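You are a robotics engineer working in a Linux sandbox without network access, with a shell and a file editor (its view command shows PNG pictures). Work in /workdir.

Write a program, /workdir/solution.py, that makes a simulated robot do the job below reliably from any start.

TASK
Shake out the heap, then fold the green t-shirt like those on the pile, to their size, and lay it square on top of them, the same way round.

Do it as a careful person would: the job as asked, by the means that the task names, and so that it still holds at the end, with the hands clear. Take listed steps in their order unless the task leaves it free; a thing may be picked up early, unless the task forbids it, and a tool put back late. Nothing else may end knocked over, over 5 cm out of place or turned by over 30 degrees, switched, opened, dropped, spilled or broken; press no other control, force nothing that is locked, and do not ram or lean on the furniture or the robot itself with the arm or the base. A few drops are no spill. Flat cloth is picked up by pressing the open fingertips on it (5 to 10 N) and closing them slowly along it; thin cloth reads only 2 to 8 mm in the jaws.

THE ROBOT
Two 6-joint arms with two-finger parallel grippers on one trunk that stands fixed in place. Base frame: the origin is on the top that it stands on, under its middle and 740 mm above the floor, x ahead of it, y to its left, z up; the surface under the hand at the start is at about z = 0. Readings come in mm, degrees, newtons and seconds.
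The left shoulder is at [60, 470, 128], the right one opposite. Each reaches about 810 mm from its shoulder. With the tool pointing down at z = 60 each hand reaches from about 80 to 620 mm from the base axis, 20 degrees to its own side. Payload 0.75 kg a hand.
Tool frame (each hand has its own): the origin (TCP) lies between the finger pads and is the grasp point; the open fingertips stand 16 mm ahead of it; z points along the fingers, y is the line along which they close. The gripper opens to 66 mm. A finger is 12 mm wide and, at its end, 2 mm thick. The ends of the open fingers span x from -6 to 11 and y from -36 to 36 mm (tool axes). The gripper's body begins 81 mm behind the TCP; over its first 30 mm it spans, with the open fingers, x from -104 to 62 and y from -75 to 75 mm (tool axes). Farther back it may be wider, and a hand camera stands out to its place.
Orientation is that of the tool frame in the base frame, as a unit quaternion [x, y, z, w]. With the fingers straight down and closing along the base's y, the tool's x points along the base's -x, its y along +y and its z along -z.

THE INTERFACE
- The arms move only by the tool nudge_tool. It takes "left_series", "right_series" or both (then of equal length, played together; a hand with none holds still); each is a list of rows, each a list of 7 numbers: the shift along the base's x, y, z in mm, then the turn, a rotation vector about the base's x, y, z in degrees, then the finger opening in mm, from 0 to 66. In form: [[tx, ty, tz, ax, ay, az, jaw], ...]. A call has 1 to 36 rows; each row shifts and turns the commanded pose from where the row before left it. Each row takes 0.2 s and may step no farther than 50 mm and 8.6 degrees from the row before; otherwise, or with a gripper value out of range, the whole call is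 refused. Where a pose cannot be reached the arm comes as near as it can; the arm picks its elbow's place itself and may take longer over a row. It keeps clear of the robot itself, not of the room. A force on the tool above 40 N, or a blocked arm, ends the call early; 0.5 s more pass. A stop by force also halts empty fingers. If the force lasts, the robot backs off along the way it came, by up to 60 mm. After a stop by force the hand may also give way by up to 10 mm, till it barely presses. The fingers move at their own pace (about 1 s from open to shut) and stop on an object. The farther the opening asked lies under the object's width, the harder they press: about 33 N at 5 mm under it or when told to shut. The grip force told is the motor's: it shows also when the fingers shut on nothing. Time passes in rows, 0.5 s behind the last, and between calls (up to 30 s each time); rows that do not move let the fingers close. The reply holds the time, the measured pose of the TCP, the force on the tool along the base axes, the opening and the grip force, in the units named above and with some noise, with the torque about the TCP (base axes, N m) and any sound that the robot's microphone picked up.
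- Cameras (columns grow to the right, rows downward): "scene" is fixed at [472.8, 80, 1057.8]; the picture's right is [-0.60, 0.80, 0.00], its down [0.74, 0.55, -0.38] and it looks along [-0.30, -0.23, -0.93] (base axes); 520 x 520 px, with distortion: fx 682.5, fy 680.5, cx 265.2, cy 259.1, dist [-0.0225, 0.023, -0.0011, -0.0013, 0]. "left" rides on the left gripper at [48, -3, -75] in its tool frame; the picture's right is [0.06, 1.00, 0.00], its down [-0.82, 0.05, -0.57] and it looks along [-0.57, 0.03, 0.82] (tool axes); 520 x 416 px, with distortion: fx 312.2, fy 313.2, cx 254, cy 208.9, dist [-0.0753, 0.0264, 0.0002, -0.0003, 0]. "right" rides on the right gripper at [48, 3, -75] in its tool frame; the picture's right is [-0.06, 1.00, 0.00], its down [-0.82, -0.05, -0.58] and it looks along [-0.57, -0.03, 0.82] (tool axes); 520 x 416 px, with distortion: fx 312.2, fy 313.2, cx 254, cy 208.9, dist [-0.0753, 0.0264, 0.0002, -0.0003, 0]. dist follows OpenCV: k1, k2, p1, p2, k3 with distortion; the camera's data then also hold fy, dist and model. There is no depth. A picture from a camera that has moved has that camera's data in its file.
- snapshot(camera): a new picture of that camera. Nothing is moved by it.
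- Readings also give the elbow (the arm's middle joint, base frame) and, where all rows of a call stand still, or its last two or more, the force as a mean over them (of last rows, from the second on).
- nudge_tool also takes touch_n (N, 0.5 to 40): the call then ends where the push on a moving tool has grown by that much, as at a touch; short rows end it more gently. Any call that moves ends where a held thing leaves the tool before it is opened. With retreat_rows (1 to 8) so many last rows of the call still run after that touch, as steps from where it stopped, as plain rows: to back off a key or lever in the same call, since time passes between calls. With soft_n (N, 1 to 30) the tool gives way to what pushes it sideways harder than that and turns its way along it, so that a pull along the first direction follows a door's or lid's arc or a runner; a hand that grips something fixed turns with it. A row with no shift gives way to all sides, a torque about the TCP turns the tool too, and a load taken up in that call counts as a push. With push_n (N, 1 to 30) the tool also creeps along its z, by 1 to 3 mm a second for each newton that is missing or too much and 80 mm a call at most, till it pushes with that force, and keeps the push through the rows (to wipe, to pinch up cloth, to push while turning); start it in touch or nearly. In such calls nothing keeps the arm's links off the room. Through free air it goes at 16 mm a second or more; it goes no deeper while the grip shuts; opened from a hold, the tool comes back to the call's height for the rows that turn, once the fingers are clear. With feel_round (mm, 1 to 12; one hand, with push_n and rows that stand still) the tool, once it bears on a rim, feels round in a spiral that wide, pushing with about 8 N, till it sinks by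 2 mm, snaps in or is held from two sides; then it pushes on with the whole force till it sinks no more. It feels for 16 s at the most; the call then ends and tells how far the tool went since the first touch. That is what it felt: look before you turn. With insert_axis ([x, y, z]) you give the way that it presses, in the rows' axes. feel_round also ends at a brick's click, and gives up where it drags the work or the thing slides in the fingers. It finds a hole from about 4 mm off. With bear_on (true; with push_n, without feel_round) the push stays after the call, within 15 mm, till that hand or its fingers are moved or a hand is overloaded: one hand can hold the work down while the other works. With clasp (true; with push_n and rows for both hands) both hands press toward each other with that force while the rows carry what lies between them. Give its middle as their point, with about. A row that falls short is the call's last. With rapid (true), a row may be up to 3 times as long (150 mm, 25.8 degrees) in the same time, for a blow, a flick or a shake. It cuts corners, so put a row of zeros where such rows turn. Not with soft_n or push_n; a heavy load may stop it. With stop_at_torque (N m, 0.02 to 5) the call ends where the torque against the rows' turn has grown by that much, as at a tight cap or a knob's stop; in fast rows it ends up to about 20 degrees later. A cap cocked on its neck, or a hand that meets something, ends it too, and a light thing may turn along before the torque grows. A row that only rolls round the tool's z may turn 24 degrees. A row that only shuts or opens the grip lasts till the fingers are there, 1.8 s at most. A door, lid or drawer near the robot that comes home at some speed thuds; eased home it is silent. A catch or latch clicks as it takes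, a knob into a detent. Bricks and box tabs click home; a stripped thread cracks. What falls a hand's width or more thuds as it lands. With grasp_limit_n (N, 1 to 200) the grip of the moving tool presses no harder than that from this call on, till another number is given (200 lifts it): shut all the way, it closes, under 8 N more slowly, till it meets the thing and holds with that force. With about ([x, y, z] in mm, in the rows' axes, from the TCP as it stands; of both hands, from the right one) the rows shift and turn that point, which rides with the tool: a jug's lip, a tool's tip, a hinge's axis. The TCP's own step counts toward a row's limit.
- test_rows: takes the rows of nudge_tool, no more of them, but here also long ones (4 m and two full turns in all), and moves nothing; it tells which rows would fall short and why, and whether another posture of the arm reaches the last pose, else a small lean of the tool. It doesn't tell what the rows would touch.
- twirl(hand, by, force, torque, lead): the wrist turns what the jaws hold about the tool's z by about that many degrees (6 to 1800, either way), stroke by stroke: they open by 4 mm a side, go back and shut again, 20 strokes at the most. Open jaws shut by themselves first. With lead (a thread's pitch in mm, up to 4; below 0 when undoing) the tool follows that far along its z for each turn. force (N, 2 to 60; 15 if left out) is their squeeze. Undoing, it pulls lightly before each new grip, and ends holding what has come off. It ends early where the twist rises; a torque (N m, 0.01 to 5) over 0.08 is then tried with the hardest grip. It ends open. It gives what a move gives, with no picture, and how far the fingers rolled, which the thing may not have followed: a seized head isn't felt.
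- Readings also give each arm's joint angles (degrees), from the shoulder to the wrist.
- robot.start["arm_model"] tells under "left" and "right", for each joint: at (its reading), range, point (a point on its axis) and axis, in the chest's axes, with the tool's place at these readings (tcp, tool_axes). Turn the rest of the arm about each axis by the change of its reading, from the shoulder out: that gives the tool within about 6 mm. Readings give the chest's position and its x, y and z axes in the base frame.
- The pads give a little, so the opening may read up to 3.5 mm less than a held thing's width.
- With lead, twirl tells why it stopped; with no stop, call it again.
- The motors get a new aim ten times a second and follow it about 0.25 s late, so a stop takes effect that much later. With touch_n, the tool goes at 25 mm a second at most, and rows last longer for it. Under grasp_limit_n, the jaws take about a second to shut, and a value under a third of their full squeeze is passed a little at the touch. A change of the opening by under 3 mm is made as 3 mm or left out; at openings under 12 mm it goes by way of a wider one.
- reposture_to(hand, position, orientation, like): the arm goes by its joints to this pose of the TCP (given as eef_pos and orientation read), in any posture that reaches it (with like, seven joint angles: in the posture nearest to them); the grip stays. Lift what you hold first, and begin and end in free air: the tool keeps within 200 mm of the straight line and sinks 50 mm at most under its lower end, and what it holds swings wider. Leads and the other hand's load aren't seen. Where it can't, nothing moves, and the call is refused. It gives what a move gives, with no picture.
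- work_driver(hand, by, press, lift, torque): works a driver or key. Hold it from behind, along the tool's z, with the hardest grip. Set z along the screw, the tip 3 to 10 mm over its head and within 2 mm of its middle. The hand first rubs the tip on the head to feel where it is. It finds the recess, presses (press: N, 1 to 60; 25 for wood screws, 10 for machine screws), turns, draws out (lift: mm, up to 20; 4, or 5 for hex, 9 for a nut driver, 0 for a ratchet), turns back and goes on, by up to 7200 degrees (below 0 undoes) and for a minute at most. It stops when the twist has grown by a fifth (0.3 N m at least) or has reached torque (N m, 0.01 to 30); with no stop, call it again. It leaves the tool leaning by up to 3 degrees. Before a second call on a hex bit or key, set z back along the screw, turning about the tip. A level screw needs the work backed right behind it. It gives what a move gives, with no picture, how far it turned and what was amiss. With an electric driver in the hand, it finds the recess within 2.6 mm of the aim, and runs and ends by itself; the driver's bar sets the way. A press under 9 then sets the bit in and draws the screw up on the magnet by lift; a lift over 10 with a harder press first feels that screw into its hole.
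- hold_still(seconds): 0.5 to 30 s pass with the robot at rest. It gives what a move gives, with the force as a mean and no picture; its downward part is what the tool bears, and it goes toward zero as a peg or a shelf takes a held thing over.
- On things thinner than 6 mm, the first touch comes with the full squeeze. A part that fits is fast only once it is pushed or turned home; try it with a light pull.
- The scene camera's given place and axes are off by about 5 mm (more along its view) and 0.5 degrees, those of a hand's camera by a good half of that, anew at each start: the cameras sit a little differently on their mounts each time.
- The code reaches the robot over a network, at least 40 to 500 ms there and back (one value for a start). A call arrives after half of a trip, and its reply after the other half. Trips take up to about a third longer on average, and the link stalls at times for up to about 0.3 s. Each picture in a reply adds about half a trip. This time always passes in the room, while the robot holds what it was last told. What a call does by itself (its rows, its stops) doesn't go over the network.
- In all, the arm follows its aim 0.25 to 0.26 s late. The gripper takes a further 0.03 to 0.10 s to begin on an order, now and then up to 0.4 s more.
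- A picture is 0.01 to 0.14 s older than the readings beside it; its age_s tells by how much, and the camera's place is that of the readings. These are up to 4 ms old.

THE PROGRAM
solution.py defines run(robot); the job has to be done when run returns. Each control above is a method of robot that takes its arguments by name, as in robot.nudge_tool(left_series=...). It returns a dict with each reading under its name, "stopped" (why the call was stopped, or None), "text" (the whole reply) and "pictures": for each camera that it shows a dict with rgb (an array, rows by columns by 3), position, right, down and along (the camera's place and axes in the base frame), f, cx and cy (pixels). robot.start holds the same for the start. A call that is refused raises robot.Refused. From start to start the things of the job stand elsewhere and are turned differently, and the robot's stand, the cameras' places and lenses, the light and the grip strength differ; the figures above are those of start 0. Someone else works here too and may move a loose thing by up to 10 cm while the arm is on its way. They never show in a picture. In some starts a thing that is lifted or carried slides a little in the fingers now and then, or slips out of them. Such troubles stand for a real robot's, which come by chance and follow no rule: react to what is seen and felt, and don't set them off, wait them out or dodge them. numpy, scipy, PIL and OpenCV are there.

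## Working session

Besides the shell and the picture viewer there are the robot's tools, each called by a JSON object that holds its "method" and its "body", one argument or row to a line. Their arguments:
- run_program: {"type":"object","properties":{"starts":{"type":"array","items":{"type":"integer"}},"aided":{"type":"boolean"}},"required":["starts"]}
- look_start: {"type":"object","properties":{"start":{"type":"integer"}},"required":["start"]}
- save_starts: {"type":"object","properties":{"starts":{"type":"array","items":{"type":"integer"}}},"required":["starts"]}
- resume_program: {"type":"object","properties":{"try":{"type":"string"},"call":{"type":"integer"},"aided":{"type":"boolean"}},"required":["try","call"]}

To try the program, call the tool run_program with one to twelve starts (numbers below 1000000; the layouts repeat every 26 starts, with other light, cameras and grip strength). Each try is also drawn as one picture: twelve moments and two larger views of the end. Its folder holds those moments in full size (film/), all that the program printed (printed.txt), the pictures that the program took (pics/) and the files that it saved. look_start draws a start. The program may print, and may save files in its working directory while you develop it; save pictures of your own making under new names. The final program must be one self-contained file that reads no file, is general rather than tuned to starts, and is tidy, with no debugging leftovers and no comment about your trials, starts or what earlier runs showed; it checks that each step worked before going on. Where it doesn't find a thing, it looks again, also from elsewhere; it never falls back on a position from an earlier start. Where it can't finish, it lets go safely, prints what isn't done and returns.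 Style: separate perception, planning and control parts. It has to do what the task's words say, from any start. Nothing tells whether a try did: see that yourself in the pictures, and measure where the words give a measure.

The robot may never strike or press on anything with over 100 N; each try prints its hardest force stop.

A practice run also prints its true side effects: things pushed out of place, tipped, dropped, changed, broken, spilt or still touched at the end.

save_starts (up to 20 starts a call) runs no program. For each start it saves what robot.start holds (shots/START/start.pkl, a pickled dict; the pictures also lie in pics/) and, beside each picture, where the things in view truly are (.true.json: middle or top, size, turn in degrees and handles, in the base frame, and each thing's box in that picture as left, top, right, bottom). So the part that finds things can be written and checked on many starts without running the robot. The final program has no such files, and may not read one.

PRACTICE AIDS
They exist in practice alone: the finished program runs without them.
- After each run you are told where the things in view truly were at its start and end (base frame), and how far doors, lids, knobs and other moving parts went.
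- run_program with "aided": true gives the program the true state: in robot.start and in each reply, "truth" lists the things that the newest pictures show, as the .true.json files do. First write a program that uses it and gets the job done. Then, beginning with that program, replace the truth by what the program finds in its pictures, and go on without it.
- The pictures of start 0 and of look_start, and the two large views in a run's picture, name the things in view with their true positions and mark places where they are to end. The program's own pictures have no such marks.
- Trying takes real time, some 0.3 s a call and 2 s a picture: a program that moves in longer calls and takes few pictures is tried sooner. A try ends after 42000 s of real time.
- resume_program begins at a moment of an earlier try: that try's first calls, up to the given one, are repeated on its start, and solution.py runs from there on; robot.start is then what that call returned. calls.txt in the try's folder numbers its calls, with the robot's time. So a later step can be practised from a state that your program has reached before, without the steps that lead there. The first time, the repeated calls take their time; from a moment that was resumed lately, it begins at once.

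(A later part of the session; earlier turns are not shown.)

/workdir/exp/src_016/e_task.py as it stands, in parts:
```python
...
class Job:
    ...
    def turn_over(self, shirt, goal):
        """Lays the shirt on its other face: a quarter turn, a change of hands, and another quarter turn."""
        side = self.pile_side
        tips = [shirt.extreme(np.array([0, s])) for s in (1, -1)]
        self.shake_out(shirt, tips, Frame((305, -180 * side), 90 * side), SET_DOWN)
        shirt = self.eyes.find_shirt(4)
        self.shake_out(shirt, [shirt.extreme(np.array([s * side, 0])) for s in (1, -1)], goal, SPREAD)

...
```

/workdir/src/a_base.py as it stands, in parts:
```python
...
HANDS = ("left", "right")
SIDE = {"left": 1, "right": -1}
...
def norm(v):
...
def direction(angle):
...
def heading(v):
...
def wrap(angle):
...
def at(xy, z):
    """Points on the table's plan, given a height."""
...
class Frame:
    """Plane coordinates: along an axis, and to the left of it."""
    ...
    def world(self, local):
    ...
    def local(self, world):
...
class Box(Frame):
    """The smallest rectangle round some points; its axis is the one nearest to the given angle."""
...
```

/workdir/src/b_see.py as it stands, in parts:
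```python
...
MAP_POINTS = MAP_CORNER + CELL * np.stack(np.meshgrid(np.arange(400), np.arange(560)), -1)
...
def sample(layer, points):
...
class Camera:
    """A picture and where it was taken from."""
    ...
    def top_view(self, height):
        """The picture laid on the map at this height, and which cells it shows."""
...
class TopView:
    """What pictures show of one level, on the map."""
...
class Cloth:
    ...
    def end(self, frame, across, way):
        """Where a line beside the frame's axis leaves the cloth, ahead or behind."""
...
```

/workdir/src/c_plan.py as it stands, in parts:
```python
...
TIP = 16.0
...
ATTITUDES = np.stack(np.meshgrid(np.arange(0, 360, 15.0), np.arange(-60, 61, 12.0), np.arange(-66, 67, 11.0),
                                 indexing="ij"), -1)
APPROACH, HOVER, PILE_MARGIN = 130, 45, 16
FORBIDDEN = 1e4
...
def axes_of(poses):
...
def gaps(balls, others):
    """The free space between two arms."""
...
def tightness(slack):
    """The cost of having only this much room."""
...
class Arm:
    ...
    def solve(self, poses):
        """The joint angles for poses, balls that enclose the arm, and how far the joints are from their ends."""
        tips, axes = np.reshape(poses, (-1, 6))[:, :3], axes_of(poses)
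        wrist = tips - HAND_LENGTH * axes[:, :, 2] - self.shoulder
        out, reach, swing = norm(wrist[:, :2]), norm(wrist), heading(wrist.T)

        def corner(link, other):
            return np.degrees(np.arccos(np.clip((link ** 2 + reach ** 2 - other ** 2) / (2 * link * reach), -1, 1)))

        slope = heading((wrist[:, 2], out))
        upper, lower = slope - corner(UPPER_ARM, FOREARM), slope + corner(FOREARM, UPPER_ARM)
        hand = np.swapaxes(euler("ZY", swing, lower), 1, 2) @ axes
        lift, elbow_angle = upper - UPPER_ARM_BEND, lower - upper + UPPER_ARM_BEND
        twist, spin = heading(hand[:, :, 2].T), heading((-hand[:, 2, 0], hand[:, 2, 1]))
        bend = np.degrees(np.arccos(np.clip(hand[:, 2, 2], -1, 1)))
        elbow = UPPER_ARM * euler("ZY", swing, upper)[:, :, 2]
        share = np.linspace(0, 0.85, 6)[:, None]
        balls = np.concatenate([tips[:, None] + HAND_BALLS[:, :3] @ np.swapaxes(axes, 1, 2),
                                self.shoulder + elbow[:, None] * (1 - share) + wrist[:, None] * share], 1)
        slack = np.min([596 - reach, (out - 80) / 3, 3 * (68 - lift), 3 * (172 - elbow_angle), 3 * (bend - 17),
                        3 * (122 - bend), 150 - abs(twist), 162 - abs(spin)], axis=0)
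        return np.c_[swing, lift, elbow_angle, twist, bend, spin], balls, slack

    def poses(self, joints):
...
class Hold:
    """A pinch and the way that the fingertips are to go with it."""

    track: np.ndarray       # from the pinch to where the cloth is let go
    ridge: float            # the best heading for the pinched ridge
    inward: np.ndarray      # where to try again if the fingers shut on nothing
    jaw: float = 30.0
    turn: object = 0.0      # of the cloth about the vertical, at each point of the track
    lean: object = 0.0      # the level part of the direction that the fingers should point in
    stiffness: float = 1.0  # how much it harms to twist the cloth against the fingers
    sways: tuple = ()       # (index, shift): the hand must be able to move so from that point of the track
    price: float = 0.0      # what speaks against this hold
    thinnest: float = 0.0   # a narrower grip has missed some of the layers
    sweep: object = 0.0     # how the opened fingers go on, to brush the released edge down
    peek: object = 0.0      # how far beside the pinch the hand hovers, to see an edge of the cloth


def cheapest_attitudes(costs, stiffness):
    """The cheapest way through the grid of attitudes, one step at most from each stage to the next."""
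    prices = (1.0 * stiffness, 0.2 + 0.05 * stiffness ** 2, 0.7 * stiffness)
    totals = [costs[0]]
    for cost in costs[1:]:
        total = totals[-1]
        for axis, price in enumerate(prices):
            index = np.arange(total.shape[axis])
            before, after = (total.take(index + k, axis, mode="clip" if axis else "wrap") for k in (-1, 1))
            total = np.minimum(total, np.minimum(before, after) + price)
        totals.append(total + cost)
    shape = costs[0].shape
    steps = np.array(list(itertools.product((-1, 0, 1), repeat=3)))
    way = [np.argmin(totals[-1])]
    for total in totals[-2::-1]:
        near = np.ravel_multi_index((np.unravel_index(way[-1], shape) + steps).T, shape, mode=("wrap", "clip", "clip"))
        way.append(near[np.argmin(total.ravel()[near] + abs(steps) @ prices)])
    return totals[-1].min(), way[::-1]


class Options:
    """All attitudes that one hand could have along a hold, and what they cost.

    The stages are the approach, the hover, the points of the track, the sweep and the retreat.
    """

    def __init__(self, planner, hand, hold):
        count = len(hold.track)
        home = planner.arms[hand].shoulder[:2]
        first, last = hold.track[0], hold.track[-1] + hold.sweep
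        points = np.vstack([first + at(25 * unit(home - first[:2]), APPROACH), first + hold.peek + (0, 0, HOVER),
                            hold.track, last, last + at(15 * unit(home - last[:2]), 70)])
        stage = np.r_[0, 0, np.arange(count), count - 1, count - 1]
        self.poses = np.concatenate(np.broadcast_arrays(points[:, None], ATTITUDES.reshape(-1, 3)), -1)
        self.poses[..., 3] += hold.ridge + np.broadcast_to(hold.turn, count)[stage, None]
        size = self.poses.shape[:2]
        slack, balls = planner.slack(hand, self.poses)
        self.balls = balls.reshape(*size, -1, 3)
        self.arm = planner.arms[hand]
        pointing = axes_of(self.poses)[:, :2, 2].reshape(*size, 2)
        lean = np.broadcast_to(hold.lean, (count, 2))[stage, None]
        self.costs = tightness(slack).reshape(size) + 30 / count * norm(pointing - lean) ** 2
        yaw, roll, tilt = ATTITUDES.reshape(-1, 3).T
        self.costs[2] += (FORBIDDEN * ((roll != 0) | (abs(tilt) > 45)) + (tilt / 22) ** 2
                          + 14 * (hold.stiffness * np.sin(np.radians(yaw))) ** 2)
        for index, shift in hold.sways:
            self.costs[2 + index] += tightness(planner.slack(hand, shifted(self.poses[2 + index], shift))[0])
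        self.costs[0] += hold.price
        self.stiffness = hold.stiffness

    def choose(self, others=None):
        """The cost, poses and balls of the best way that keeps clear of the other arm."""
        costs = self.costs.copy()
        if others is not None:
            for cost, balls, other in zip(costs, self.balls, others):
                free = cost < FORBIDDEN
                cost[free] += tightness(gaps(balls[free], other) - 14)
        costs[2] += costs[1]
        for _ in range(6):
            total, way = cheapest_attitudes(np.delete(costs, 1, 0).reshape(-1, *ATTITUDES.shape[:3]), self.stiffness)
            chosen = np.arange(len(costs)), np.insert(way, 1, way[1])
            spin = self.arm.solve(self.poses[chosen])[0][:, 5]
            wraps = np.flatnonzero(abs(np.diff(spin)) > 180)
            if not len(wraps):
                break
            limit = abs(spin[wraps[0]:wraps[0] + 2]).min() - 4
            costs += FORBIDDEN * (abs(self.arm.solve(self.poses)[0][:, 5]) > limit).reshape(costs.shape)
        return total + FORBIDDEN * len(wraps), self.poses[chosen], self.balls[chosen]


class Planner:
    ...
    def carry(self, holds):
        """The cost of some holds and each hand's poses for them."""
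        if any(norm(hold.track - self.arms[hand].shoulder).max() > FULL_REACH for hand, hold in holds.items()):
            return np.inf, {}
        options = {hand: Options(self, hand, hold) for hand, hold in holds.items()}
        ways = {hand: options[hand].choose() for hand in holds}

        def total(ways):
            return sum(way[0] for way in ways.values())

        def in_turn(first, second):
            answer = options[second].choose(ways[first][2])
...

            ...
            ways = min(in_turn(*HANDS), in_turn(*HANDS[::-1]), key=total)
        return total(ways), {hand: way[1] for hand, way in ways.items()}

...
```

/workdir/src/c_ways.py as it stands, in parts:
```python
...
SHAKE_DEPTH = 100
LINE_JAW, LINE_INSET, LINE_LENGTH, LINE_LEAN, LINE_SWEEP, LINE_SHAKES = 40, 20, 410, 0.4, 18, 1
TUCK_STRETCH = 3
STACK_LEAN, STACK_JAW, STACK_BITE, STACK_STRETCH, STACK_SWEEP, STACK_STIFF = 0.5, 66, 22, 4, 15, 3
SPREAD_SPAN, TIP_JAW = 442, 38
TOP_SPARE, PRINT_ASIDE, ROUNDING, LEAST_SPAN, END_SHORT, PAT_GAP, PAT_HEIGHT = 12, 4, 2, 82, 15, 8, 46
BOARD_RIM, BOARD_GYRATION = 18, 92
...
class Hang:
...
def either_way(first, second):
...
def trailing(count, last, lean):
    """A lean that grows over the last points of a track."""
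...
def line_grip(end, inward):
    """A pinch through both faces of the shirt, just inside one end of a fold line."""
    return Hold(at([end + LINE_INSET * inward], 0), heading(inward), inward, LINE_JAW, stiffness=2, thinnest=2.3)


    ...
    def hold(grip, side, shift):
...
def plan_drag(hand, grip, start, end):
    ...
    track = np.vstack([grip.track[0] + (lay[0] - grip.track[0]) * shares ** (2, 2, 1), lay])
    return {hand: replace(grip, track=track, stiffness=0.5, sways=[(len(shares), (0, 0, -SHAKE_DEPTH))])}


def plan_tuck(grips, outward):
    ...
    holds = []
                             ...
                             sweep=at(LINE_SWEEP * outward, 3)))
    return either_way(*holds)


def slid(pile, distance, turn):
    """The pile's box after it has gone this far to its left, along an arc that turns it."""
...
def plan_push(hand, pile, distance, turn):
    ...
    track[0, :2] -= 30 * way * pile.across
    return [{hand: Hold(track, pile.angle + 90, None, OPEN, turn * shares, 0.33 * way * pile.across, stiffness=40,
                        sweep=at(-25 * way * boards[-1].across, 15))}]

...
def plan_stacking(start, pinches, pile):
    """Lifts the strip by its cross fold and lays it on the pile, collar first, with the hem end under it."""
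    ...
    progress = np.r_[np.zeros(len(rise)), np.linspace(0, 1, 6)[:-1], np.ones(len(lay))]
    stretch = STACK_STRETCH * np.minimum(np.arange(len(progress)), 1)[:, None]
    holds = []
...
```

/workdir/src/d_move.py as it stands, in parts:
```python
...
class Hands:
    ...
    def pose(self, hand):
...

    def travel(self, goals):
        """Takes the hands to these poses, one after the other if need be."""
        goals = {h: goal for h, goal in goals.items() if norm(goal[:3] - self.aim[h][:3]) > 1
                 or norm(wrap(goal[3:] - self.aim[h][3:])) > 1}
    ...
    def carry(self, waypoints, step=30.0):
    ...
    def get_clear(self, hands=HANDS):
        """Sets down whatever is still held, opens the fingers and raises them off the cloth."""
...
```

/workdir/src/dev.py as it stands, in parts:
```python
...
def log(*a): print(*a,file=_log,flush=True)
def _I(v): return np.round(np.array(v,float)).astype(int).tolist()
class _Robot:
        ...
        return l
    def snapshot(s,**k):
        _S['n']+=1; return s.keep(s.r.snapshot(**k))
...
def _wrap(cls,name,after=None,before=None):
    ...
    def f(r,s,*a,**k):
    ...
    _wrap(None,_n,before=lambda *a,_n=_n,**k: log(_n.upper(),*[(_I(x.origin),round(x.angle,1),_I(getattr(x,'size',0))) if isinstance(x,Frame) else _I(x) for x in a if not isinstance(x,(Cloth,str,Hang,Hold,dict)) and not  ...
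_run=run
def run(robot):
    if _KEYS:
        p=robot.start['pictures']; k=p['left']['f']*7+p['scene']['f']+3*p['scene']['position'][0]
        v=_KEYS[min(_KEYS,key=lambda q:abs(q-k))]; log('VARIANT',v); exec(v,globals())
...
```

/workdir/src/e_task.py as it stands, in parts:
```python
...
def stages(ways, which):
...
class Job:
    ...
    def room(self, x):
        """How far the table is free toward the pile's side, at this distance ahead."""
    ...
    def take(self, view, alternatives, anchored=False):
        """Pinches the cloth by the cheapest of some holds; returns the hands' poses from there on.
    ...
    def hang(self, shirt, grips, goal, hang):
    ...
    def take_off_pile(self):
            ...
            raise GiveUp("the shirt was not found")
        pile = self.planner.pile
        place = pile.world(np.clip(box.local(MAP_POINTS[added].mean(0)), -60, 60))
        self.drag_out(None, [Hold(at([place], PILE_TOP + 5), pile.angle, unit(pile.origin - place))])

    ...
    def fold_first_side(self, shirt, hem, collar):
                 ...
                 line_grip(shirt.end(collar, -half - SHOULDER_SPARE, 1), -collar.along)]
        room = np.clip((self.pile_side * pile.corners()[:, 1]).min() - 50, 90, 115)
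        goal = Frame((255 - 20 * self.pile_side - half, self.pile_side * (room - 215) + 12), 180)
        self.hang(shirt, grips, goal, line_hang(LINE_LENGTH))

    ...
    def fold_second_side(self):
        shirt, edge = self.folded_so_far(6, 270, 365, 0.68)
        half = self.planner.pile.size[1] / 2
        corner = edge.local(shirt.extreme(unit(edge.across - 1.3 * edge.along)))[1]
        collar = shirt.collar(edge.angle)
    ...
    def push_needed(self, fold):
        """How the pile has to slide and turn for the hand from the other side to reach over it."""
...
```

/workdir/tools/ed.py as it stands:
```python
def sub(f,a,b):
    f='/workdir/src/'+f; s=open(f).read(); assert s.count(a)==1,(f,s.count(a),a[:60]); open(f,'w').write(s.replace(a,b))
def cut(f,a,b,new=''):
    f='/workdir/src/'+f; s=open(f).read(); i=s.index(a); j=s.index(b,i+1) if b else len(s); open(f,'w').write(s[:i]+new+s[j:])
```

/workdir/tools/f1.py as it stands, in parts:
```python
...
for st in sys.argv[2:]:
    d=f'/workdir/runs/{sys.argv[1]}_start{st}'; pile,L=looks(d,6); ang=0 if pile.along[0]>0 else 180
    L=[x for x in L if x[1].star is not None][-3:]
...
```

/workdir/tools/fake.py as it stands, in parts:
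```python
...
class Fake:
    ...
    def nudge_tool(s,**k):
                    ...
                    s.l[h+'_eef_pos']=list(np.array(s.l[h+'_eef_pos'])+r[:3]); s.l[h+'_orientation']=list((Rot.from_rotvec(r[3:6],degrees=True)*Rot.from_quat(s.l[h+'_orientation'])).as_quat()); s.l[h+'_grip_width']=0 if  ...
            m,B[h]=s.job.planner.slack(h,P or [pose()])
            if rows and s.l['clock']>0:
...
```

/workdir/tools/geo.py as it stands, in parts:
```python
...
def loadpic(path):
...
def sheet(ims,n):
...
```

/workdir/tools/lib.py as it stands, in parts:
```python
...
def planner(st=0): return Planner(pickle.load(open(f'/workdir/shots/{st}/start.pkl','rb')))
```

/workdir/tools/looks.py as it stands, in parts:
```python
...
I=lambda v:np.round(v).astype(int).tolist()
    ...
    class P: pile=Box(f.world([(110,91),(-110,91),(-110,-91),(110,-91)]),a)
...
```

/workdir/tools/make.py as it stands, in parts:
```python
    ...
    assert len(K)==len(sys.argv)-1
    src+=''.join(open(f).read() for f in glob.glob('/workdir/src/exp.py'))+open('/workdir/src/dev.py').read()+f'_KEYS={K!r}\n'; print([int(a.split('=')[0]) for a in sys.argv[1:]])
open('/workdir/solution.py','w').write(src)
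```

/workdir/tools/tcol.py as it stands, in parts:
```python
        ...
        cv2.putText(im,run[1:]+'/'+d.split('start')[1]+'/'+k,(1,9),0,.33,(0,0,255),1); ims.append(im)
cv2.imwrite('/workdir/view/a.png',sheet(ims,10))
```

```bash
cd /workdir/tools && export OMP_NUM_THREADS=1 && cp -r ../src ../exp/src_021 && python - <<'E'
from ed import *
sub('c_plan.py','''    stiffness: float = 1.0  # how much it harms to twist the cloth against the fingers
''','''    splay: object = 0.0     # how far the ridge's far end is tipped up, at each point of the track
    stiffness: tuple = (1, 0.25, 0.7)  # how much it harms the cloth if the fingers yaw, roll or tilt against it
''')
sub('c_plan.py','''def cheapest_attitudes(costs, stiffness):''','''def cheapest_attitudes(costs, prices):''')
sub('c_plan.py','''    prices = (1.0 * stiffness, 0.2 + 0.05 * stiffness ** 2, 0.7 * stiffness)
''','')
sub('c_plan.py','''        self.poses[..., 3] += hold.ridge + np.broadcast_to(hold.turn, count)[stage, None]
''','''        yaw, roll, tilt = ATTITUDES.reshape(-1, 3).T
        self.poses[..., 3] += hold.ridge + np.broadcast_to(hold.turn, count)[stage, None]
        self.poses[..., 5] += np.cos(np.radians(yaw)) * np.broadcast_to(hold.splay, count)[stage, None]
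''')
sub('c_plan.py','''        yaw, roll, tilt = ATTITUDES.reshape(-1, 3).T
        self.costs[2] +=''','''        self.costs[2] +=''')
sub('c_plan.py','(hold.stiffness * np.sin','(hold.stiffness[0] * np.sin')
sub('c_plan.py','3 * (bend - 17)','3 * (bend - 22)')
sub('c_ways.py','LINE_JAW, stiffness=2,','LINE_JAW, stiffness=(2, 0.4, 1.4),')
sub('c_ways.py','stiffness=0.5,','stiffness=(0.5, 0.2, 0.35),')
sub('c_ways.py','''0.33 * way * pile.across, stiffness=40,
                        sweep''','''0.33 * way * pile.across,
                       stiffness=(40, 80, 28), sweep''')
sub('c_ways.py','= 40, 20, 410,','= 40, 20, 404,')
sub('c_ways.py','STACK_STIFF = 0.5, 66, 22, 4, 15, 3','STACK_STIFF, SPLAY = 0.5, 66, 22, 4, 15, (25, 0.6, 8), 22')
sub('c_ways.py','12, 4, 2, 82, 15, 8, 46','12, 4, 2, 82, 26, 8, 46')
cut('c_ways.py','    stretch = STACK_STRETCH * np.minimum','    return either_way(*holds)\n\n\ndef plan_pat','''    raised = np.minimum(np.arange(len(progress)) / 2, 1)
    holds = []
    for aside in pinches:
        outward = np.sign(aside) * direction(start.angle + 90 + turn * progress)
        track = np.vstack([rise, swing, lay]) + at((abs(aside) + STACK_STRETCH * raised[:, None]) * outward, 0)
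        lean = trailing(len(track), 5, -STACK_LEAN * end.along) - 0.55 * raised[:, None] * outward
        holds.append(Hold(track, heading(-outward[0]), outward[0], STACK_JAW, turn * progress, lean, SPLAY * raised,
                          STACK_STIFF, thinnest=4.4, sweep=at(STACK_SWEEP * end.along, 3), peek=at(25 * outward[0], 0)))
''')
sub('d_move.py','''    def travel(self, goals):
        """Takes the hands to these poses, one after the other if need be."""
''','''    def unwind(self, hand):
        """Takes a hand to its resting place by its joints, if its arm is not in the posture that is planned with."""
        rest = self.planner.rest(hand)
        planned, resting = np.insert(self.planner.arms[hand].solve([self.pose(hand), rest])[0], 2, 0, axis=1)
        if abs(planned - self.reading[hand + "_joint angles"]).max() > 90:
            self.get_clear([hand])
            axes = axes_of(rest)[0]
            self.reading = self.robot.reposture_to(hand=hand, position=list(rest[:3] - TIP * axes[:, 2]),
                                                   orientation=list(Rotation.from_matrix(axes).as_quat()), like=list(resting))
            self.aim[hand] = self.pose(hand) if self.reading["stopped"] else rest

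    def travel(self, goals):
        """Takes the hands to these poses, one after the other if need be."""
        for hand in goals:
            self.unwind(hand)
''')
cut('e_task.py','        room = np.clip((self.pile_side','        self.hang(shirt, grips, goal, line','''        side = self.pile_side
        goal = Frame((255 - 20 * side - half, side * min(-95, self.room(260) - 240 + 12 * side)), 180)
''')
sub('e_task.py','''        pile = self.planner.pile
        half = pile.size[1] / 2
        grips = [line_grip(shirt.end(hem''','''        half = self.planner.pile.size[1] / 2
        grips = [line_grip(shirt.end(hem''')
sub('dev.py','''    def snapshot(s,**k):''','''    def reposture_to(s,**k):
        log('REPOSTURE',k['hand']); _S['n']+=1; l=s.r.reposture_to(**k); log('   ',l[k['hand']+'_joint angles'],l['stopped']); return l
    def snapshot(s,**k):''')
sub('dev.py','''    if _KEYS:
''','''    if _RESUME: return _resume(_Robot(robot))
    if _KEYS:
''')
sub('dev.py','''_run=run
''','''def _hanging(r,s,w,*a,**k):
    if not _S.get('watch'): return
    s.robot.snapshot(camera='scene'); t=_S.get('green t-shirt')
    a,b=(s.pose(h)[:3] for h in HANDS); f=Frame((a+b)[:2]/2,heading(a-b)-90); L=lambda P:_I(np.c_[f.local(np.array(P)[:,:2]),np.array(P)[:,2:]])
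    log('     HANG',L(t['corners']),'own',L(t['own_corners']),'neck',L([t['neck']]))
_wrap(Hands,'carry',_hanging)
def _resume(r):
    st=r.start=dict(r.start); log('RESUME',[k for k in st if 'left' not in k and 'right' not in k],list(st['pictures']))
    st['pictures']={h:r.snapshot(camera=h)['pictures'][h] for h in HANDS}
    st.setdefault('arm_model',{h:{'point':[0,[60,470*SIDE[h],0]]} for h in HANDS})
    job=Job(r); job.lifted=True
    def pile(x,y,a): job.planner.pile=Box(Frame((x,y),a).world([(110,91),(-110,91),(-110,-91),(110,-91)]),a)
    def offsets(l,r): job.eyes.offsets={'left':[np.array(l,float)],'right':[np.array(r,float)]}
    G=globals(); G.update(job=job,pile=pile,offsets=offsets); log(_RESUME)
    try: exec(_RESUME,G)
    except Exception as e: log(_tb.format_exc()); print('CRASH',repr(e)[:150])
_run=run
''')
E
python - <<'E'
s=open('/workdir/tools/make.py').read()
s=s.replace("    K={}\n","    K={}; R=None\n    if sys.argv[1:2]==['resume']: R=sys.argv[2]; del sys.argv[1:]\n").replace("f'_KEYS={K!r}\\n'","f'_KEYS={K!r}; _RESUME={R!r}\\n'")
open('/workdir/tools/make.py','w').write(s)
s=open('/workdir/tools/fake.py').read()
s=s.replace("            m,B[h]=s.job","            s.l[h+'_joint angles']=np.insert(s.job.planner.arms[h].solve(pose())[0][0],2,0)\n            m,B[h]=s.job")
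open('/workdir/tools/fake.py','w').write(s)
E
cat > ptest.py <<'E'
"""ptest.py starts: the stacking plan for the true pile of each start"""
from looks import *
import time
PILES={8:(32,-204,8)}
for k in range(46):
    for c in('scene','left','right'):
        for t in json.load(open(f'/workdir/shots/{k}/pics/000_{c}.true.json'))['things']:
            if t['name'].startswith('folded') and t['centre'][2]>30: PILES.setdefault(k%26,(*t['centre'][:2],wrap(t['yaw']+90)))
def job_for(st):
    class R: start=pickle.load(open(f'/workdir/shots/{st}/start.pkl','rb'))
    j=Job(R); x,y,a=PILES[st]; j.planner.pile=Box(Frame((x,y),a).world([(110,91),(-110,91),(-110,-91),(110,-91)]),a); return j
if __name__=='__main__':
  V=sys.argv[1]=='v'
  for st in map(int,sys.argv[1+V:]):
    j=job_for(st); s=j.pile_side
    fold=Frame((255-20*s,s*min(-95,j.room(260)-240+12*s)+7),90),np.array([48,-48])
    try: d,t=j.push_needed(fold)
    except Setback: print(st,'FAIL'); continue
    j.planner.pile=p=slid(j.planner.pile,d,t); c,w=min((j.planner.carry(h) for h in plan_stacking(*fold,p)),key=lambda r:r[0])
    print(st,I(PILES[st]),'fold',I(fold[0].origin),'push',I([d,t]),'cost %.0f'%c)
    for h in w: print('    ',h[0],*[tuple(I(np.r_[wrap(w[h][i,3]),w[h][i,4:]])) for i in ((2,4,7,10,13,15,17,19,21) if V else (2,7,15,21))])
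E
python ptest.py v 1 7 8 15 19 21 0 16
```

```text
1 [80, -240, -10] fold [275, 102] push [0, 0] cost 230
     r (0, 0, 11) (0, 12, 33) (0, 24, 33) (32, 24, 22) (80, 24, 11) (80, 36, 11) (80, 36, -11) (80, 12, -22) (80, -12, -22)
     l (0, 0, -44) (0, -12, -44) (0, -48, -44) (32, -48, -55) (80, -12, -77) (80, 12, -77) (80, 36, -77) (65, 36, -76) (50, 12, -63)
7 [202, -261, -6] fold [275, 102] push [0, 0] cost 135
     r (0, 0, 11) (0, 12, 33) (0, 24, 33) (34, 24, 33) (84, 24, 33) (84, 24, 33) (84, 24, 33) (84, 36, 33) (84, 36, 33)
     l (0, 0, -44) (15, -24, -65) (15, -60, -65) (49, -60, -76) (99, -36, -76) (84, -36, -77) (84, -12, -77) (84, 12, -77) (84, 24, -66)
8 [32, -204, 8] fold [275, 102] push [0, 0] cost 213
     l (-180, 0, 22) (-180, 12, 44) (-180, 48, 44) (-141, 36, 44) (-82, 0, 44) (-82, -12, 44) (-82, -24, 33) (-82, -36, 22) (-82, -48, 11)
     r (-180, 0, -22) (-180, -12, -22) (-180, -24, -22) (-171, -12, -19) (-142, 12, -11) (-142, 24, -11) (-142, 36, -11) (-142, 24, -11) (-142, 12, -11)
15 [167, -267, -4] fold [275, 102] push [0, 0] cost 113
     r (0, 0, 11) (0, 12, 33) (0, 24, 33) (34, 12, 22) (86, 12, 22) (86, 12, 22) (86, 36, 22) (86, 48, 22) (86, 48, 22)
     l (0, 0, -44) (0, -12, -44) (0, -48, -44) (34, -60, -55) (86, -48, -66) (86, -36, -66) (86, -12, -55) (86, 12, -55) (86, 24, -55)
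19 [133, -251, -1] fold [275, 102] push [0, 0] cost 118
     r (0, 0, 11) (0, 12, 33) (0, 24, 33) (36, 24, 22) (89, 24, 22) (89, 24, 22) (89, 36, 22) (89, 48, 22) (89, 48, 22)
     l (0, 0, -44) (0, -12, -44) (0, -48, -44) (21, -60, -43) (74, -60, -43) (74, -48, -43) (74, -24, -43) (74, 0, -43) (74, 12, -43)
21 [53, -236, 9] fold [275, 102] push [0, 0] cost 254
     l (-180, 0, 22) (-180, 12, 44) (-180, 48, 44) (-140, 36, 55) (-81, 0, 55) (-81, -24, 55) (-81, -48, 44) (-81, -48, 33) (-81, -48, 22)
     r (-180, 0, -22) (-180, -12, -33) (-180, -12, -33) (-170, -12, -30) (-156, 24, -17) (-156, 36, -17) (-156, 36, -17) (-156, 24, -17) (-156, 12, -17)
0 [375, 288, -170] fold [235, -88] push [60, -18] cost 387
     l (-180, 0, -11) (-150, 24, -8) (-105, 24, 38) (-99, 24, 33) (-128, 0, 30) (-113, -12, 32) (-113, -12, 32) (-113, -12, 21) (-113, -12, 21)
     r (-180, 0, 33) (-180, -12, 55) (-180, -36, 55) (141, -36, 55) (82, -36, 55) (82, -24, 55) (82, -12, 55) (82, -12, 55) (82, -12, 55)
16 [322, 291, -165] fold [235, -88] push [45, -14] cost 273
     r (0, 0, -33) (0, 24, -55) (0, 60, -55) (-35, 36, -55) (-89, 24, -55) (-89, 12, -55) (-89, 12, -55) (-89, 12, -55) (-89, 24, -55)
     l (-180, 0, 0) (-165, 24, -10) (-150, 48, 3) (-170, 24, -5) (-179, -12, 0) (-164, -12, 6) (-164, -12, 6) (-164, -12, 6) (-164, -24, 6)
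```

```bash
cd /workdir/tools && export OMP_NUM_THREADS=1 && python - <<'E'
from ptest import *
for st,d,t in ((16,45,-14),(21,0,0)):
    j=job_for(st); s=j.pile_side
    fold=Frame((255-20*s,s*min(-95,j.room(260)-240+12*s)+7),90),np.array([48,-48])
    j.planner.pile=p=slid(j.planner.pile,d,t)
    for holds in plan_stacking(*fold,p):
        if holds[j.pile_hand].track[0,0]>fold[0].origin[0]: continue
        W={h:Options(j.planner,h,o).choose() for h,o in holds.items()}
        for h,(c,w,b) in W.items(): print(h[0],int(c),*[tuple(I(np.r_[wrap(w[i,3]),w[i,4:]])) for i in (2,4,7,10,13,15,17,19,21)]); print('   spin',I(j.planner.arms[h].solve(w)[0][:,5]))
        print('gaps',I(gaps(W['left'][2],W['right'][2])))
E
```

```text
l 21 (0, 0, 0) (0, -12, 22) (0, -36, 22) (-36, -48, 22) (-89, -36, 22) (-89, -36, 22) (-89, -24, 22) (-89, -24, 22) (-89, -24, 22)
   spin [-76, -80, -77, -85, -92, -95, -98, -93, -98, -68, -27, 2, 23, 46, 51, 54, 61, 69, 74, 78, 80, 80, 80, 76]
r 25 (-180, 0, 33) (-180, -12, 55) (-180, -36, 55) (144, -24, 55) (91, -24, 55) (91, -12, 55) (91, -12, 55) (91, -12, 55) (91, -24, 55)
   spin [-132, -136, -138, -137, -145, -141, -147, -150, -152, -132, -109, -93, -64, -20, -20, -22, -30, -41, -52, -60, -62, -71, -69, -64]
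gaps [16, -6, -36, 9, 80, 97, 107, 106, 105, 106, 106, 106, 106, 107, 107, 106, 106, 97, 97, 97, 97, 106, 106, 125]
l 64 (-180, 0, 22) (-180, 12, 44) (-180, 48, 44) (-140, 36, 55) (-81, 12, 55) (-81, 0, 55) (-81, -24, 44) (-81, -36, 33) (-81, -48, 22)
   spin [134, 137, 138, 137, 141, 144, 145, 150, 154, 137, 118, 88, 49, 4, 5, 5, 2, 4, -2, 6, 18, 7, 14, 8]
r 60 (0, 0, 11) (0, 12, 33) (0, 24, 33) (40, 24, 22) (99, 24, 22) (99, 24, 11) (99, 48, 11) (99, 48, 0) (99, 48, 0)
   spin [79, 80, 79, 91, 99, 94, 89, 93, 87, 69, 28, -2, -29, -53, -56, -54, -55, -56, -53, -53, -53, -53, -50, -50]
gaps [13, -16, -54, 7, 82, 100, 108, 107, 106, 110, 107, 106, 97, 97, 80, 53, 31, 31, 5, -21, -34, -48, -27, -39]
```

```bash
cd /workdir/tools && export OMP_NUM_THREADS=1 && python - <<'E'
from ed import *
cut('c_plan.py','def cheapest_attitudes','class Options','''def running_totals(costs, prices):
    """What the cheapest way to each attitude costs, stage by stage, with one step at most between stages."""
    totals = [costs[0]]
    for cost in costs[1:]:
        total = totals[-1].reshape(ATTITUDES.shape[:3])
        for axis, price in enumerate(prices):
            index = np.arange(total.shape[axis])
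            before, after = (total.take(index + k, axis, mode="clip" if axis else "wrap") for k in (-1, 1))
            total = np.minimum(total, np.minimum(before, after) + price)
        totals.append(total.ravel() + cost)
    return totals


def cheapest_attitudes(costs, prices):
    """The cheapest way through the grid of attitudes, and its cost."""
    totals, shape = running_totals(costs, prices), ATTITUDES.shape[:3]
    steps = np.array(list(itertools.product((-1, 0, 1), repeat=3)))
    way = [np.argmin(totals[-1])]
    for total in totals[-2::-1]:
        near = np.ravel_multi_index((np.unravel_index(way[-1], shape) + steps).T, shape, mode=("wrap", "clip", "clip"))
        way.append(near[np.argmin(total[near] + abs(steps) @ prices)])
    return totals[-1].min(), way[::-1]


''')
sub('c_plan.py','''    def choose(self, others=None):
        """The cost, poses and balls of the best way that keeps clear of the other arm."""
        costs = self.costs.copy()
''','''    def pinches(self):
        """The best attitudes to pinch in, what the way from each costs, and the balls that enclose the arm in each."""
        totals = running_totals(self.costs[:1:-1], self.stiffness)[-1] + self.costs[1]
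        best = np.argsort(totals)[:40]
        return best, totals[best], self.balls[2, best]

    def choose(self, pinch=None, others=None):
        """The cost, poses and balls of the best way; if given, from this pinch and clear of the other arm."""
        costs = self.costs.copy()
        if pinch is not None:
            costs[2] += FORBIDDEN * (np.arange(costs.shape[1]) != pinch)
''')
cut('c_plan.py','        def in_turn(first, second):','        return total(ways), {hand','''        def in_turn(pinches, first, second):
            lead = options[first].choose(pinches[first])
            answer = options[second].choose(pinches[second], lead[2])
            lead = options[first].choose(pinches[first], answer[2])
            return {first: lead, second: options[second].choose(pinches[second], lead[2]) if answer[0] >= FORBIDDEN else answer}

        if len(ways) == 2 and total(ways) < FORBIDDEN and gaps(ways["left"][2], ways["right"][2]).min() < 30:
            left, right = (options[hand].pinches() for hand in HANDS)
            least = left[1][:, None] + right[1] + tightness(gaps(left[2][:, None], right[2]) - HAND_GAP)
            found = []
            for i, j in zip(*np.unravel_index(np.argsort(least, None)[:5], least.shape)):
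                for order in (HANDS, HANDS[::-1]):
                    if all(total(ways) > least[i, j] + 10 for ways in found):
                        found.append(in_turn({"left": left[0][i], "right": right[0][j]}, *order))
            ways = min(found, key=total)
''')
sub('c_plan.py','other) - 14)','other) - HAND_GAP)')
sub('c_plan.py','APPROACH, HOVER, PILE_MARGIN = 130, 45, 16','APPROACH, HOVER, PILE_MARGIN, HAND_GAP = 130, 45, 16, 14')
E
time python ptest.py v 1 7 8 15 19 21 0 16
```

```text
Traceback (most recent call last):
  File "/workdir/tools/ptest.py", line 17, in <module>
    try: d,t=j.push_needed(fold)
             ~~~~~~~~~~~~~^^^^^^
  File "<string>", line 1408, in push_needed
  File "<string>", line 1219, in cheapest
  File "<string>", line 611, in carry
  File "<string>", line 565, in choose
  File "<string>", line 508, in cheapest_attitudes
  File "<string>", line 502, in running_totals
ValueError: operands could not be broadcast together with shapes (3432,) (24,11,13) 

real	0m1.667s
user	0m1.395s
sys	0m0.272s
```

```bash
cd /workdir/tools && export OMP_NUM_THREADS=1 && python - <<'E'
from ed import *
sub('c_plan.py','np.delete(costs, 1, 0).reshape(-1, *ATTITUDES.shape[:3])','np.delete(costs, 1, 0)')
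E
time python ptest.py v 1 7 8 15 19 21 0 16
```

```text
1 [80, -240, -10] fold [275, 102] push [0, 0] cost 148
     l (-180, 0, 44) (-180, 12, 44) (-180, 48, 44) (-148, 48, 44) (-100, 60, 44) (-100, 36, 44) (-100, 12, 44) (-100, -12, 44) (-100, -24, 44)
     r (0, 0, 22) (0, 12, 33) (0, 24, 33) (32, 24, 22) (80, 24, 11) (80, 36, 11) (80, 60, 11) (80, 60, 11) (80, 48, 0)
7 [202, -261, -6] fold [275, 102] push [0, 0] cost 128
     l (-180, 0, 44) (-165, 24, 65) (-165, 48, 65) (-131, 48, 76) (-81, 36, 76) (-81, 36, 65) (-81, 24, 54) (-81, 0, 43) (-81, 0, 43)
     r (0, 0, 22) (0, 12, 33) (0, 24, 33) (34, 24, 33) (84, 24, 33) (84, 24, 33) (84, 24, 33) (84, 36, 33) (84, 36, 33)
8 [32, -204, 8] fold [275, 102] push [0, 0] cost 205
     r (0, 0, 22) (0, 12, 33) (0, 24, 33) (39, 24, 22) (98, 24, 22) (98, 36, 22) (98, 24, 0) (98, 0, -11) (98, -12, -11)
     l (-180, 0, 44) (-180, 12, 44) (-180, 48, 44) (-141, 36, 55) (-82, 0, 55) (-82, -24, 55) (-82, -48, 55) (-112, -60, 52) (-112, -48, 41)
15 [167, -267, -4] fold [275, 102] push [0, 0] cost 97
     l (0, 0, -22) (0, -12, -44) (0, -48, -44) (34, -60, -55) (86, -48, -66) (86, -36, -66) (86, -12, -55) (86, 12, -55) (86, 24, -55)
     r (0, 0, 22) (0, 12, 33) (0, 24, 33) (34, 12, 22) (86, 12, 22) (86, 12, 22) (86, 36, 22) (86, 48, 22) (86, 48, 22)
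19 [133, -251, -1] fold [275, 102] push [0, 0] cost 102
     l (0, 0, -22) (0, -12, -44) (0, -48, -44) (21, -60, -43) (74, -60, -43) (74, -48, -43) (74, -24, -43) (74, 0, -43) (74, 12, -43)
     r (0, 0, 22) (0, 12, 33) (0, 24, 33) (36, 24, 22) (89, 24, 22) (89, 24, 22) (89, 36, 22) (89, 48, 22) (89, 48, 22)
21 [53, -236, 9] fold [275, 102] push [0, 0] cost 238
     l (-180, 0, 44) (-180, 12, 44) (-180, 48, 44) (-140, 36, 55) (-81, 0, 55) (-81, -24, 55) (-81, -36, 44) (-81, -48, 44) (-81, -48, 22)
     r (0, 0, 22) (15, 0, 32) (15, 12, 32) (70, 0, 30) (129, 0, -3) (129, 0, -25) (129, -12, -36) (129, -12, -36) (129, -12, -36)
0 [375, 288, -170] fold [235, -88] push [60, -18] cost 81
     l (0, 0, 11) (0, -12, 22) (0, -36, 22) (-39, -24, 22) (-98, -12, 22) (-98, -12, 22) (-98, -12, 22) (-98, -12, 22) (-98, -12, 22)
     r (0, 0, -44) (0, 24, -55) (0, 60, -55) (-24, 36, -54) (-83, 36, -54) (-83, 24, -54) (-83, 24, -54) (-83, 24, -54) (-83, 24, -54)
16 [322, 291, -165] fold [235, -88] push [45, -14] cost 70
     l (0, 0, 11) (0, -12, 22) (0, -36, 22) (-35, -48, 22) (-89, -36, 22) (-89, -36, 22) (-89, -24, 22) (-89, -24, 22) (-89, -24, 22)
     r (0, 0, -44) (0, 24, -55) (0, 60, -55) (-35, 36, -55) (-89, 24, -55) (-89, 12, -55) (-89, 12, -55) (-89, 12, -55) (-89, 24, -55)
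real	1m4.938s
user	1m0.710s
sys	0m4.202s
```

```bash
cd /workdir/tools && export OMP_NUM_THREADS=1 && python make.py resume "
pile(325,258,-172.9); offsets((14,-6),(12,-12)); _S['watch']=1
def put(ways,steered=()):
    H=job.hands
    H.carry(stages(ways,slice(3))); H.carry(stages(ways,slice(3,5))); H.carry(stages(ways,slice(5,-10)))
    top=stages(ways,-11)
    for l,r in (((0,0,-11),(0,0,11)),((0,0,11),(0,0,-11)),((0,0,25),(0,0,-25)),((0,40,11),(0,-24,-11)),((0,0,11),(0,0,-11))):
        H.carry({'left':top['left']+np.r_[0,0,0,l],'right':top['right']+np.r_[0,0,0,r]})
    ways['left'][:,5]+=11; ways['right'][:,5]-=11
    Job.put(job,stages(ways,slice(-11,None)),steered)
job.put=put
job.stack(); job.eyes.top_of_pile()
"
```

```text
[]
```

{"method": "resume_program", "body": {
  "try": "021_start16",
  "call": 89,
  "aided": true
}}

```text
start 16: the program ran to its end; ended at 270 s after 52 calls; force stops 0; side effects: none; picture: runs/022_start16/film.png
truly, at the start (base frame, mm): green t-shirt middle [183.0, -42.0, 32.0], its own corners (two of the hem, then the upper outer ends) [[262.0, -52.0, 1.0], [189.0, -47.0, 1.0], [152.0, 63.0, 1.0], [224.0, -128.0, 1.0]], the middle of its top edge [105.0, -5.0, 5.0], 21% lying open; folded green t-shirt middle [322.0, 291.0, 39.0], turned 105.0 degrees; folded green t-shirt middle [312.0, 280.0, 18.0], turned 102.0 degrees; pile board middle [318.0, 285.0, 4.0], turned 103.0 degrees
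truly, at the end (base frame, mm): green t-shirt middle [340.0, 253.0, 65.0], its own corners (two of the hem, then the upper outer ends) [[278.0, 192.0, 56.0], [262.0, 315.0, 61.0], [278.0, 263.0, 67.0], [277.0, 231.0, 59.0]], the middle of its top edge [224.0, 219.0, 55.0], 31% lying open; folded green t-shirt middle [316.0, 248.0, 18.0], turned 93.0 degrees; pile board middle [323.0, 252.0, 4.0], turned 95.0 degrees
```

```bash
cd /workdir; grep -E "RESUME|CROSS|carry|shut|HANG|TOP|tee|seen" runs/022_start16/log.txt | sed 's/, /,/g; s/F\[[^]]*\]//g' | cut -c1-190; cd tools; python score.py 022; python score.py 021 | grep -m1 "^16"
```

```text
RESUME ['stopped','text','clock','chest position','chest axes','taken','truth','pictures','arm_model'] ['scene']
def put(ways,steered=()):
    H.carry(stages(ways,slice(3))); H.carry(stages(ways,slice(3,5))); H.carry(stages(ways,slice(5,-10)))
        H.carry({'left':top['left']+np.r_[0,0,0,l],'right':top['right']+np.r_[0,0,0,r]})
    Job.put(job,stages(ways,slice(-11,None)),steered)
     tee own [[292,113,2],[165,116,2],[234,-222,1],[187,-225,14]] neck [227,-309,2] open 0.57 top 26.0 corners [[315,-304],[343,103],[130,116],[124,-286]] sides [192,408,213,402]
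CROSS [237,-97] 87.1 [57,-52] box [433,209] star [-151,-16]
  shut #19 t230.2 w1678 | l [162,-89,-1] c[164,-88,13,-3,0,11]  w6.7 | r [273,-83,3] c[280,-82,12,-3,0,-33]  w8.4
carry #20 t232.1 w1728 | l [155,-122,133] c[159,-122,159,-3,-24,11]  w6.5 | r [277,-124,147] c[281,-123,162,-3,24,-55]  w7.9
     HANG [[-111,-108,3],[78,-107,8],[82,67,4],[-107,63,12]] own [[84,-60,2],[74,33,2],[15,2,4],[4,-23,16]] neck [[-118,-30,2]]
carry #22 t234.0 w1766 | l [161,-141,244] c[163,-139,269,-3,-48,11]  w6.5 | r [280,-142,256] c[284,-142,272,-3,48,-55]  w7.7
     HANG [[-7,-104,264],[81,-34,111],[12,85,259],[-55,72,89]] own [[41,-46,95],[-6,58,68],[1,12,110],[9,-15,123]] neck [[-61,-22,64]]
carry #24 t238.6 w1844 | l [173,297,316] c[171,299,321,-82,-36,22]  w6.2 | r [180,181,306] c[187,183,324,-82,24,-55]  w7.0
     HANG [[44,-81,144],[2,92,321],[-61,81,154],[-25,-88,112]] own [[18,-50,127],[-9,56,135],[11,25,170],[31,-11,168]] neck [[-4,4,110]]
carry #26 t240.4 w1869 | l [170,301,314] c[171,299,321,-82,-36,11]  w6.2 | r [185,182,307] c[187,183,324,-82,24,-44]  w7.0
     HANG [[51,-105,140],[28,81,139],[-47,102,152],[-25,-101,114]] own [[22,-77,128],[-3,72,133],[6,21,170],[26,-18,164]] neck [[-14,0,107]]
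carry #28 t242.1 w1893 | l [172,300,316] c[171,299,321,-82,-36,33]  w6.2 | r [182,188,296] c[187,183,324,-82,24,-66]  w7.0
     HANG [[28,-90,257],[-1,89,316],[-67,64,156],[-5,-96,286]] own [[4,-27,119],[-8,53,137],[19,29,171],[32,-9,159]] neck [[12,17,109]]
carry #30 t243.7 w1915 | l [170,300,316] c[171,299,321,-82,-36,47]  w6.2 | r [181,189,297] c[187,183,324,-82,24,-80]  w7.0
     HANG [[29,-82,265],[0,86,317],[-67,56,163],[-28,-81,221]] own [[-3,-19,126],[-2,52,139],[24,26,174],[28,-7,163]] neck [[4,13,113]]
carry #32 t246.0 w1947 | l [169,300,310] c[171,299,321,-82,4,33]  w6.2 | r [178,183,306] c[187,183,324,-82,0,-66]  w6.7
     HANG [[10,-105,301],[44,58,153],[-39,71,140],[-55,-83,121]] own [[-1,-38,125],[16,64,134],[30,10,170],[29,-23,160]] neck [[-1,-13,111]]
carry #34 t248.2 w1981 | l [169,299,315] c[171,299,321,-82,-36,33]  w6.0 | r [187,186,296] c[187,183,324,-82,24,-66]  w6.7
     HANG [[30,-88,215],[2,90,315],[-67,83,156],[8,-104,292]] own [[10,-42,114],[-11,69,136],[10,32,166],[31,-15,148]] neck [[8,21,105]]
carry #36 t249.5 w2003 | l [169,299,315] c[171,299,321,-82,-36,33]  w6.0 | r [187,186,295] c[187,183,324,-82,24,-66]  w6.7
     HANG [[31,-88,215],[2,90,315],[-63,83,155],[7,-104,291]] own [[15,-41,114],[-8,70,136],[13,32,166],[35,-14,149]] neck [[14,23,105]]
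carry #38 t250.8 w2021 | l [175,299,294] c[176,300,297,-82,-36,33]  w6.0 | r [185,186,295] c[190,182,323,-82,24,-66]  w6.7
     HANG [[59,-55,135],[0,90,293],[-49,69,127],[-21,-91,215]] own [[5,-46,113],[-4,50,113],[23,6,151],[26,-25,144]] neck [[-6,-9,95]]
carry #40 t252.1 w2041 | l [175,300,291] c[176,301,293,-82,-36,33]  w6.0 | r [189,184,292] c[196,180,321,-82,24,-66]  w6.7
     HANG [[60,-54,132],[1,91,291],[-48,72,124],[-21,-92,211]] own [[6,-46,110],[1,52,109],[23,7,149],[26,-25,141]] neck [[-5,-8,92]]
carry #42 t254.2 w2071 | l [259,312,188] c[260,313,190,-82,-24,33]  w6.0 | r [275,190,202] c[282,192,220,-82,24,-66]  w6.7
     HANG [[32,-91,136],[1,94,187],[-64,71,26],[-60,-84,16]] own [[-32,-50,53],[-37,46,53],[-17,1,55],[-25,-20,54]] neck [[-72,-27,26]]
carry #44 t256.4 w2110 | l [372,327,74] c[379,329,84,-82,-24,33]  w6.2 | r [390,210,81] c[401,214,103,-82,24,-66]  w6.7
     HANG [[13,-99,75],[2,90,74],[-164,97,38],[-176,-99,23]] own [[-131,-61,55],[-133,60,58],[-124,5,63],[-136,-21,52]] neck [[-192,-22,45]]
carry #46 t257.9 w2151 | l [401,330,66] c[408,333,75,-82,-24,33]  w6.2 | r [410,219,74] c[427,219,90,-82,36,-66]  w6.7
     HANG [[18,-94,69],[0,87,66],[-170,94,46],[-177,-118,42]] own [[-139,-69,58],[-139,54,61],[-130,1,67],[-138,-31,57]] neck [[-194,-32,50]]
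TOP #52 pile ([328,258],-174.0)
     tee own [[278,192,56],[262,315,61],[278,263,67],[277,231,59]] neck [224,219,55] open 0.31 top 91.0 corners [[450,181],[416,360],[227,348],[251,140]] sides [203,182,189,209]
     seen over [8,19] [7,14] fill 0.86 star [41,23]
16 [[-98,-92],[-113,89],[91,-100],[89,109]] hem [[57,60],[60,-64]] neck [108,28] top 91 over [8,19] [7,14] fill 0.86 star [41,23]
16 [[-117,-99],[-135,92],[69,-102],[68,113]] hem [[54,65],[60,-88]] neck [82,26] top 86 over [-7,22] [23,27] fill 0.84 star [15,22]
```

View /workdir/runs/022_start16/top_1.png

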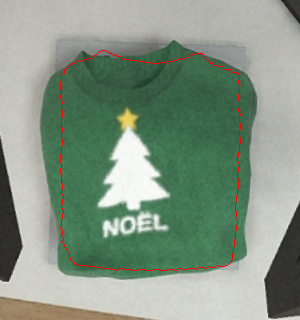

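```bash
cd /workdir/tools && export OMP_NUM_THREADS=1 && cat > hov.py <<'E'
"""hov.py run starts: hover pictures at the cross fold, laid on the map with the logged offset, scene edges in red"""
from looks import *
ims=[]
for st in sys.argv[2:]:
    d=f'/workdir/runs/{sys.argv[1]}_start{st}'; t=open(d+'/log.txt').read(); t=t[t.rindex('CROSS'):]
    O=[(np.array(eval(a)),np.array(eval(b))) for a,b in re.findall(r'offset #\d+ (\[.*?\]) (\[.*?\])',t)[:2]]
    pics=sorted(glob.glob(d+'/pics/*.png'))
    for f,o in O:
        k=min((i for i,p in enumerate(pics) if 'scene' not in p and i>len(pics)//2),key=lambda i:norm(np.array(json.load(open(pics[i][:-3]+'json'))['position'])-at(f,135)))
        sc=TopView(Camera(loadpic([p for p in pics[:k] if 'scene' in p][-1]),False),10); c=Camera(loadpic(pics[k]),True); c.position[:2]+=o
        keep=MAP_POINTS; MAP_POINTS=f+np.dstack(np.meshgrid(np.arange(-110,110,.75),np.arange(-130,60,.75))); P=MAP_POINTS; im=c.top_view(10)[0][...,::-1].copy(); MAP_POINTS=keep
        w=sample(sc.rgb[...,2],P).reshape(P.shape[:2]); e=cv2.Canny(((w>np.percentile(w,30)+45)*255).astype(np.uint8),50,100)>0; im[e]=(0,0,255); cv2.putText(im,st+pics[k][-9:-4],(3,14),0,.5,(0,0,255),1); ims.append(im)
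cv2.imwrite('/workdir/view/a.png',sheet(ims,4))
E
python hov.py 021 0 3 16 25 41 19
```

```text
Traceback (most recent call last):
  File "/workdir/tools/hov.py", line 12, in <module>
    w=sample(sc.rgb[...,2],P).reshape(P.shape[:2]); e=cv2.Canny(((w>np.percentile(w,30)+45)*255).astype(np.uint8),50,100)>0; im[e]=(0,0,255); cv2.putText(im,st+pics[k][-9:-4],(3,14),0,.5,(0,0,255),1); ims.append(im)
                                                                                                                             ~~^^^
IndexError: boolean index did not match indexed array along axis 0; size of axis is 560 but size of corresponding boolean axis is 254
```

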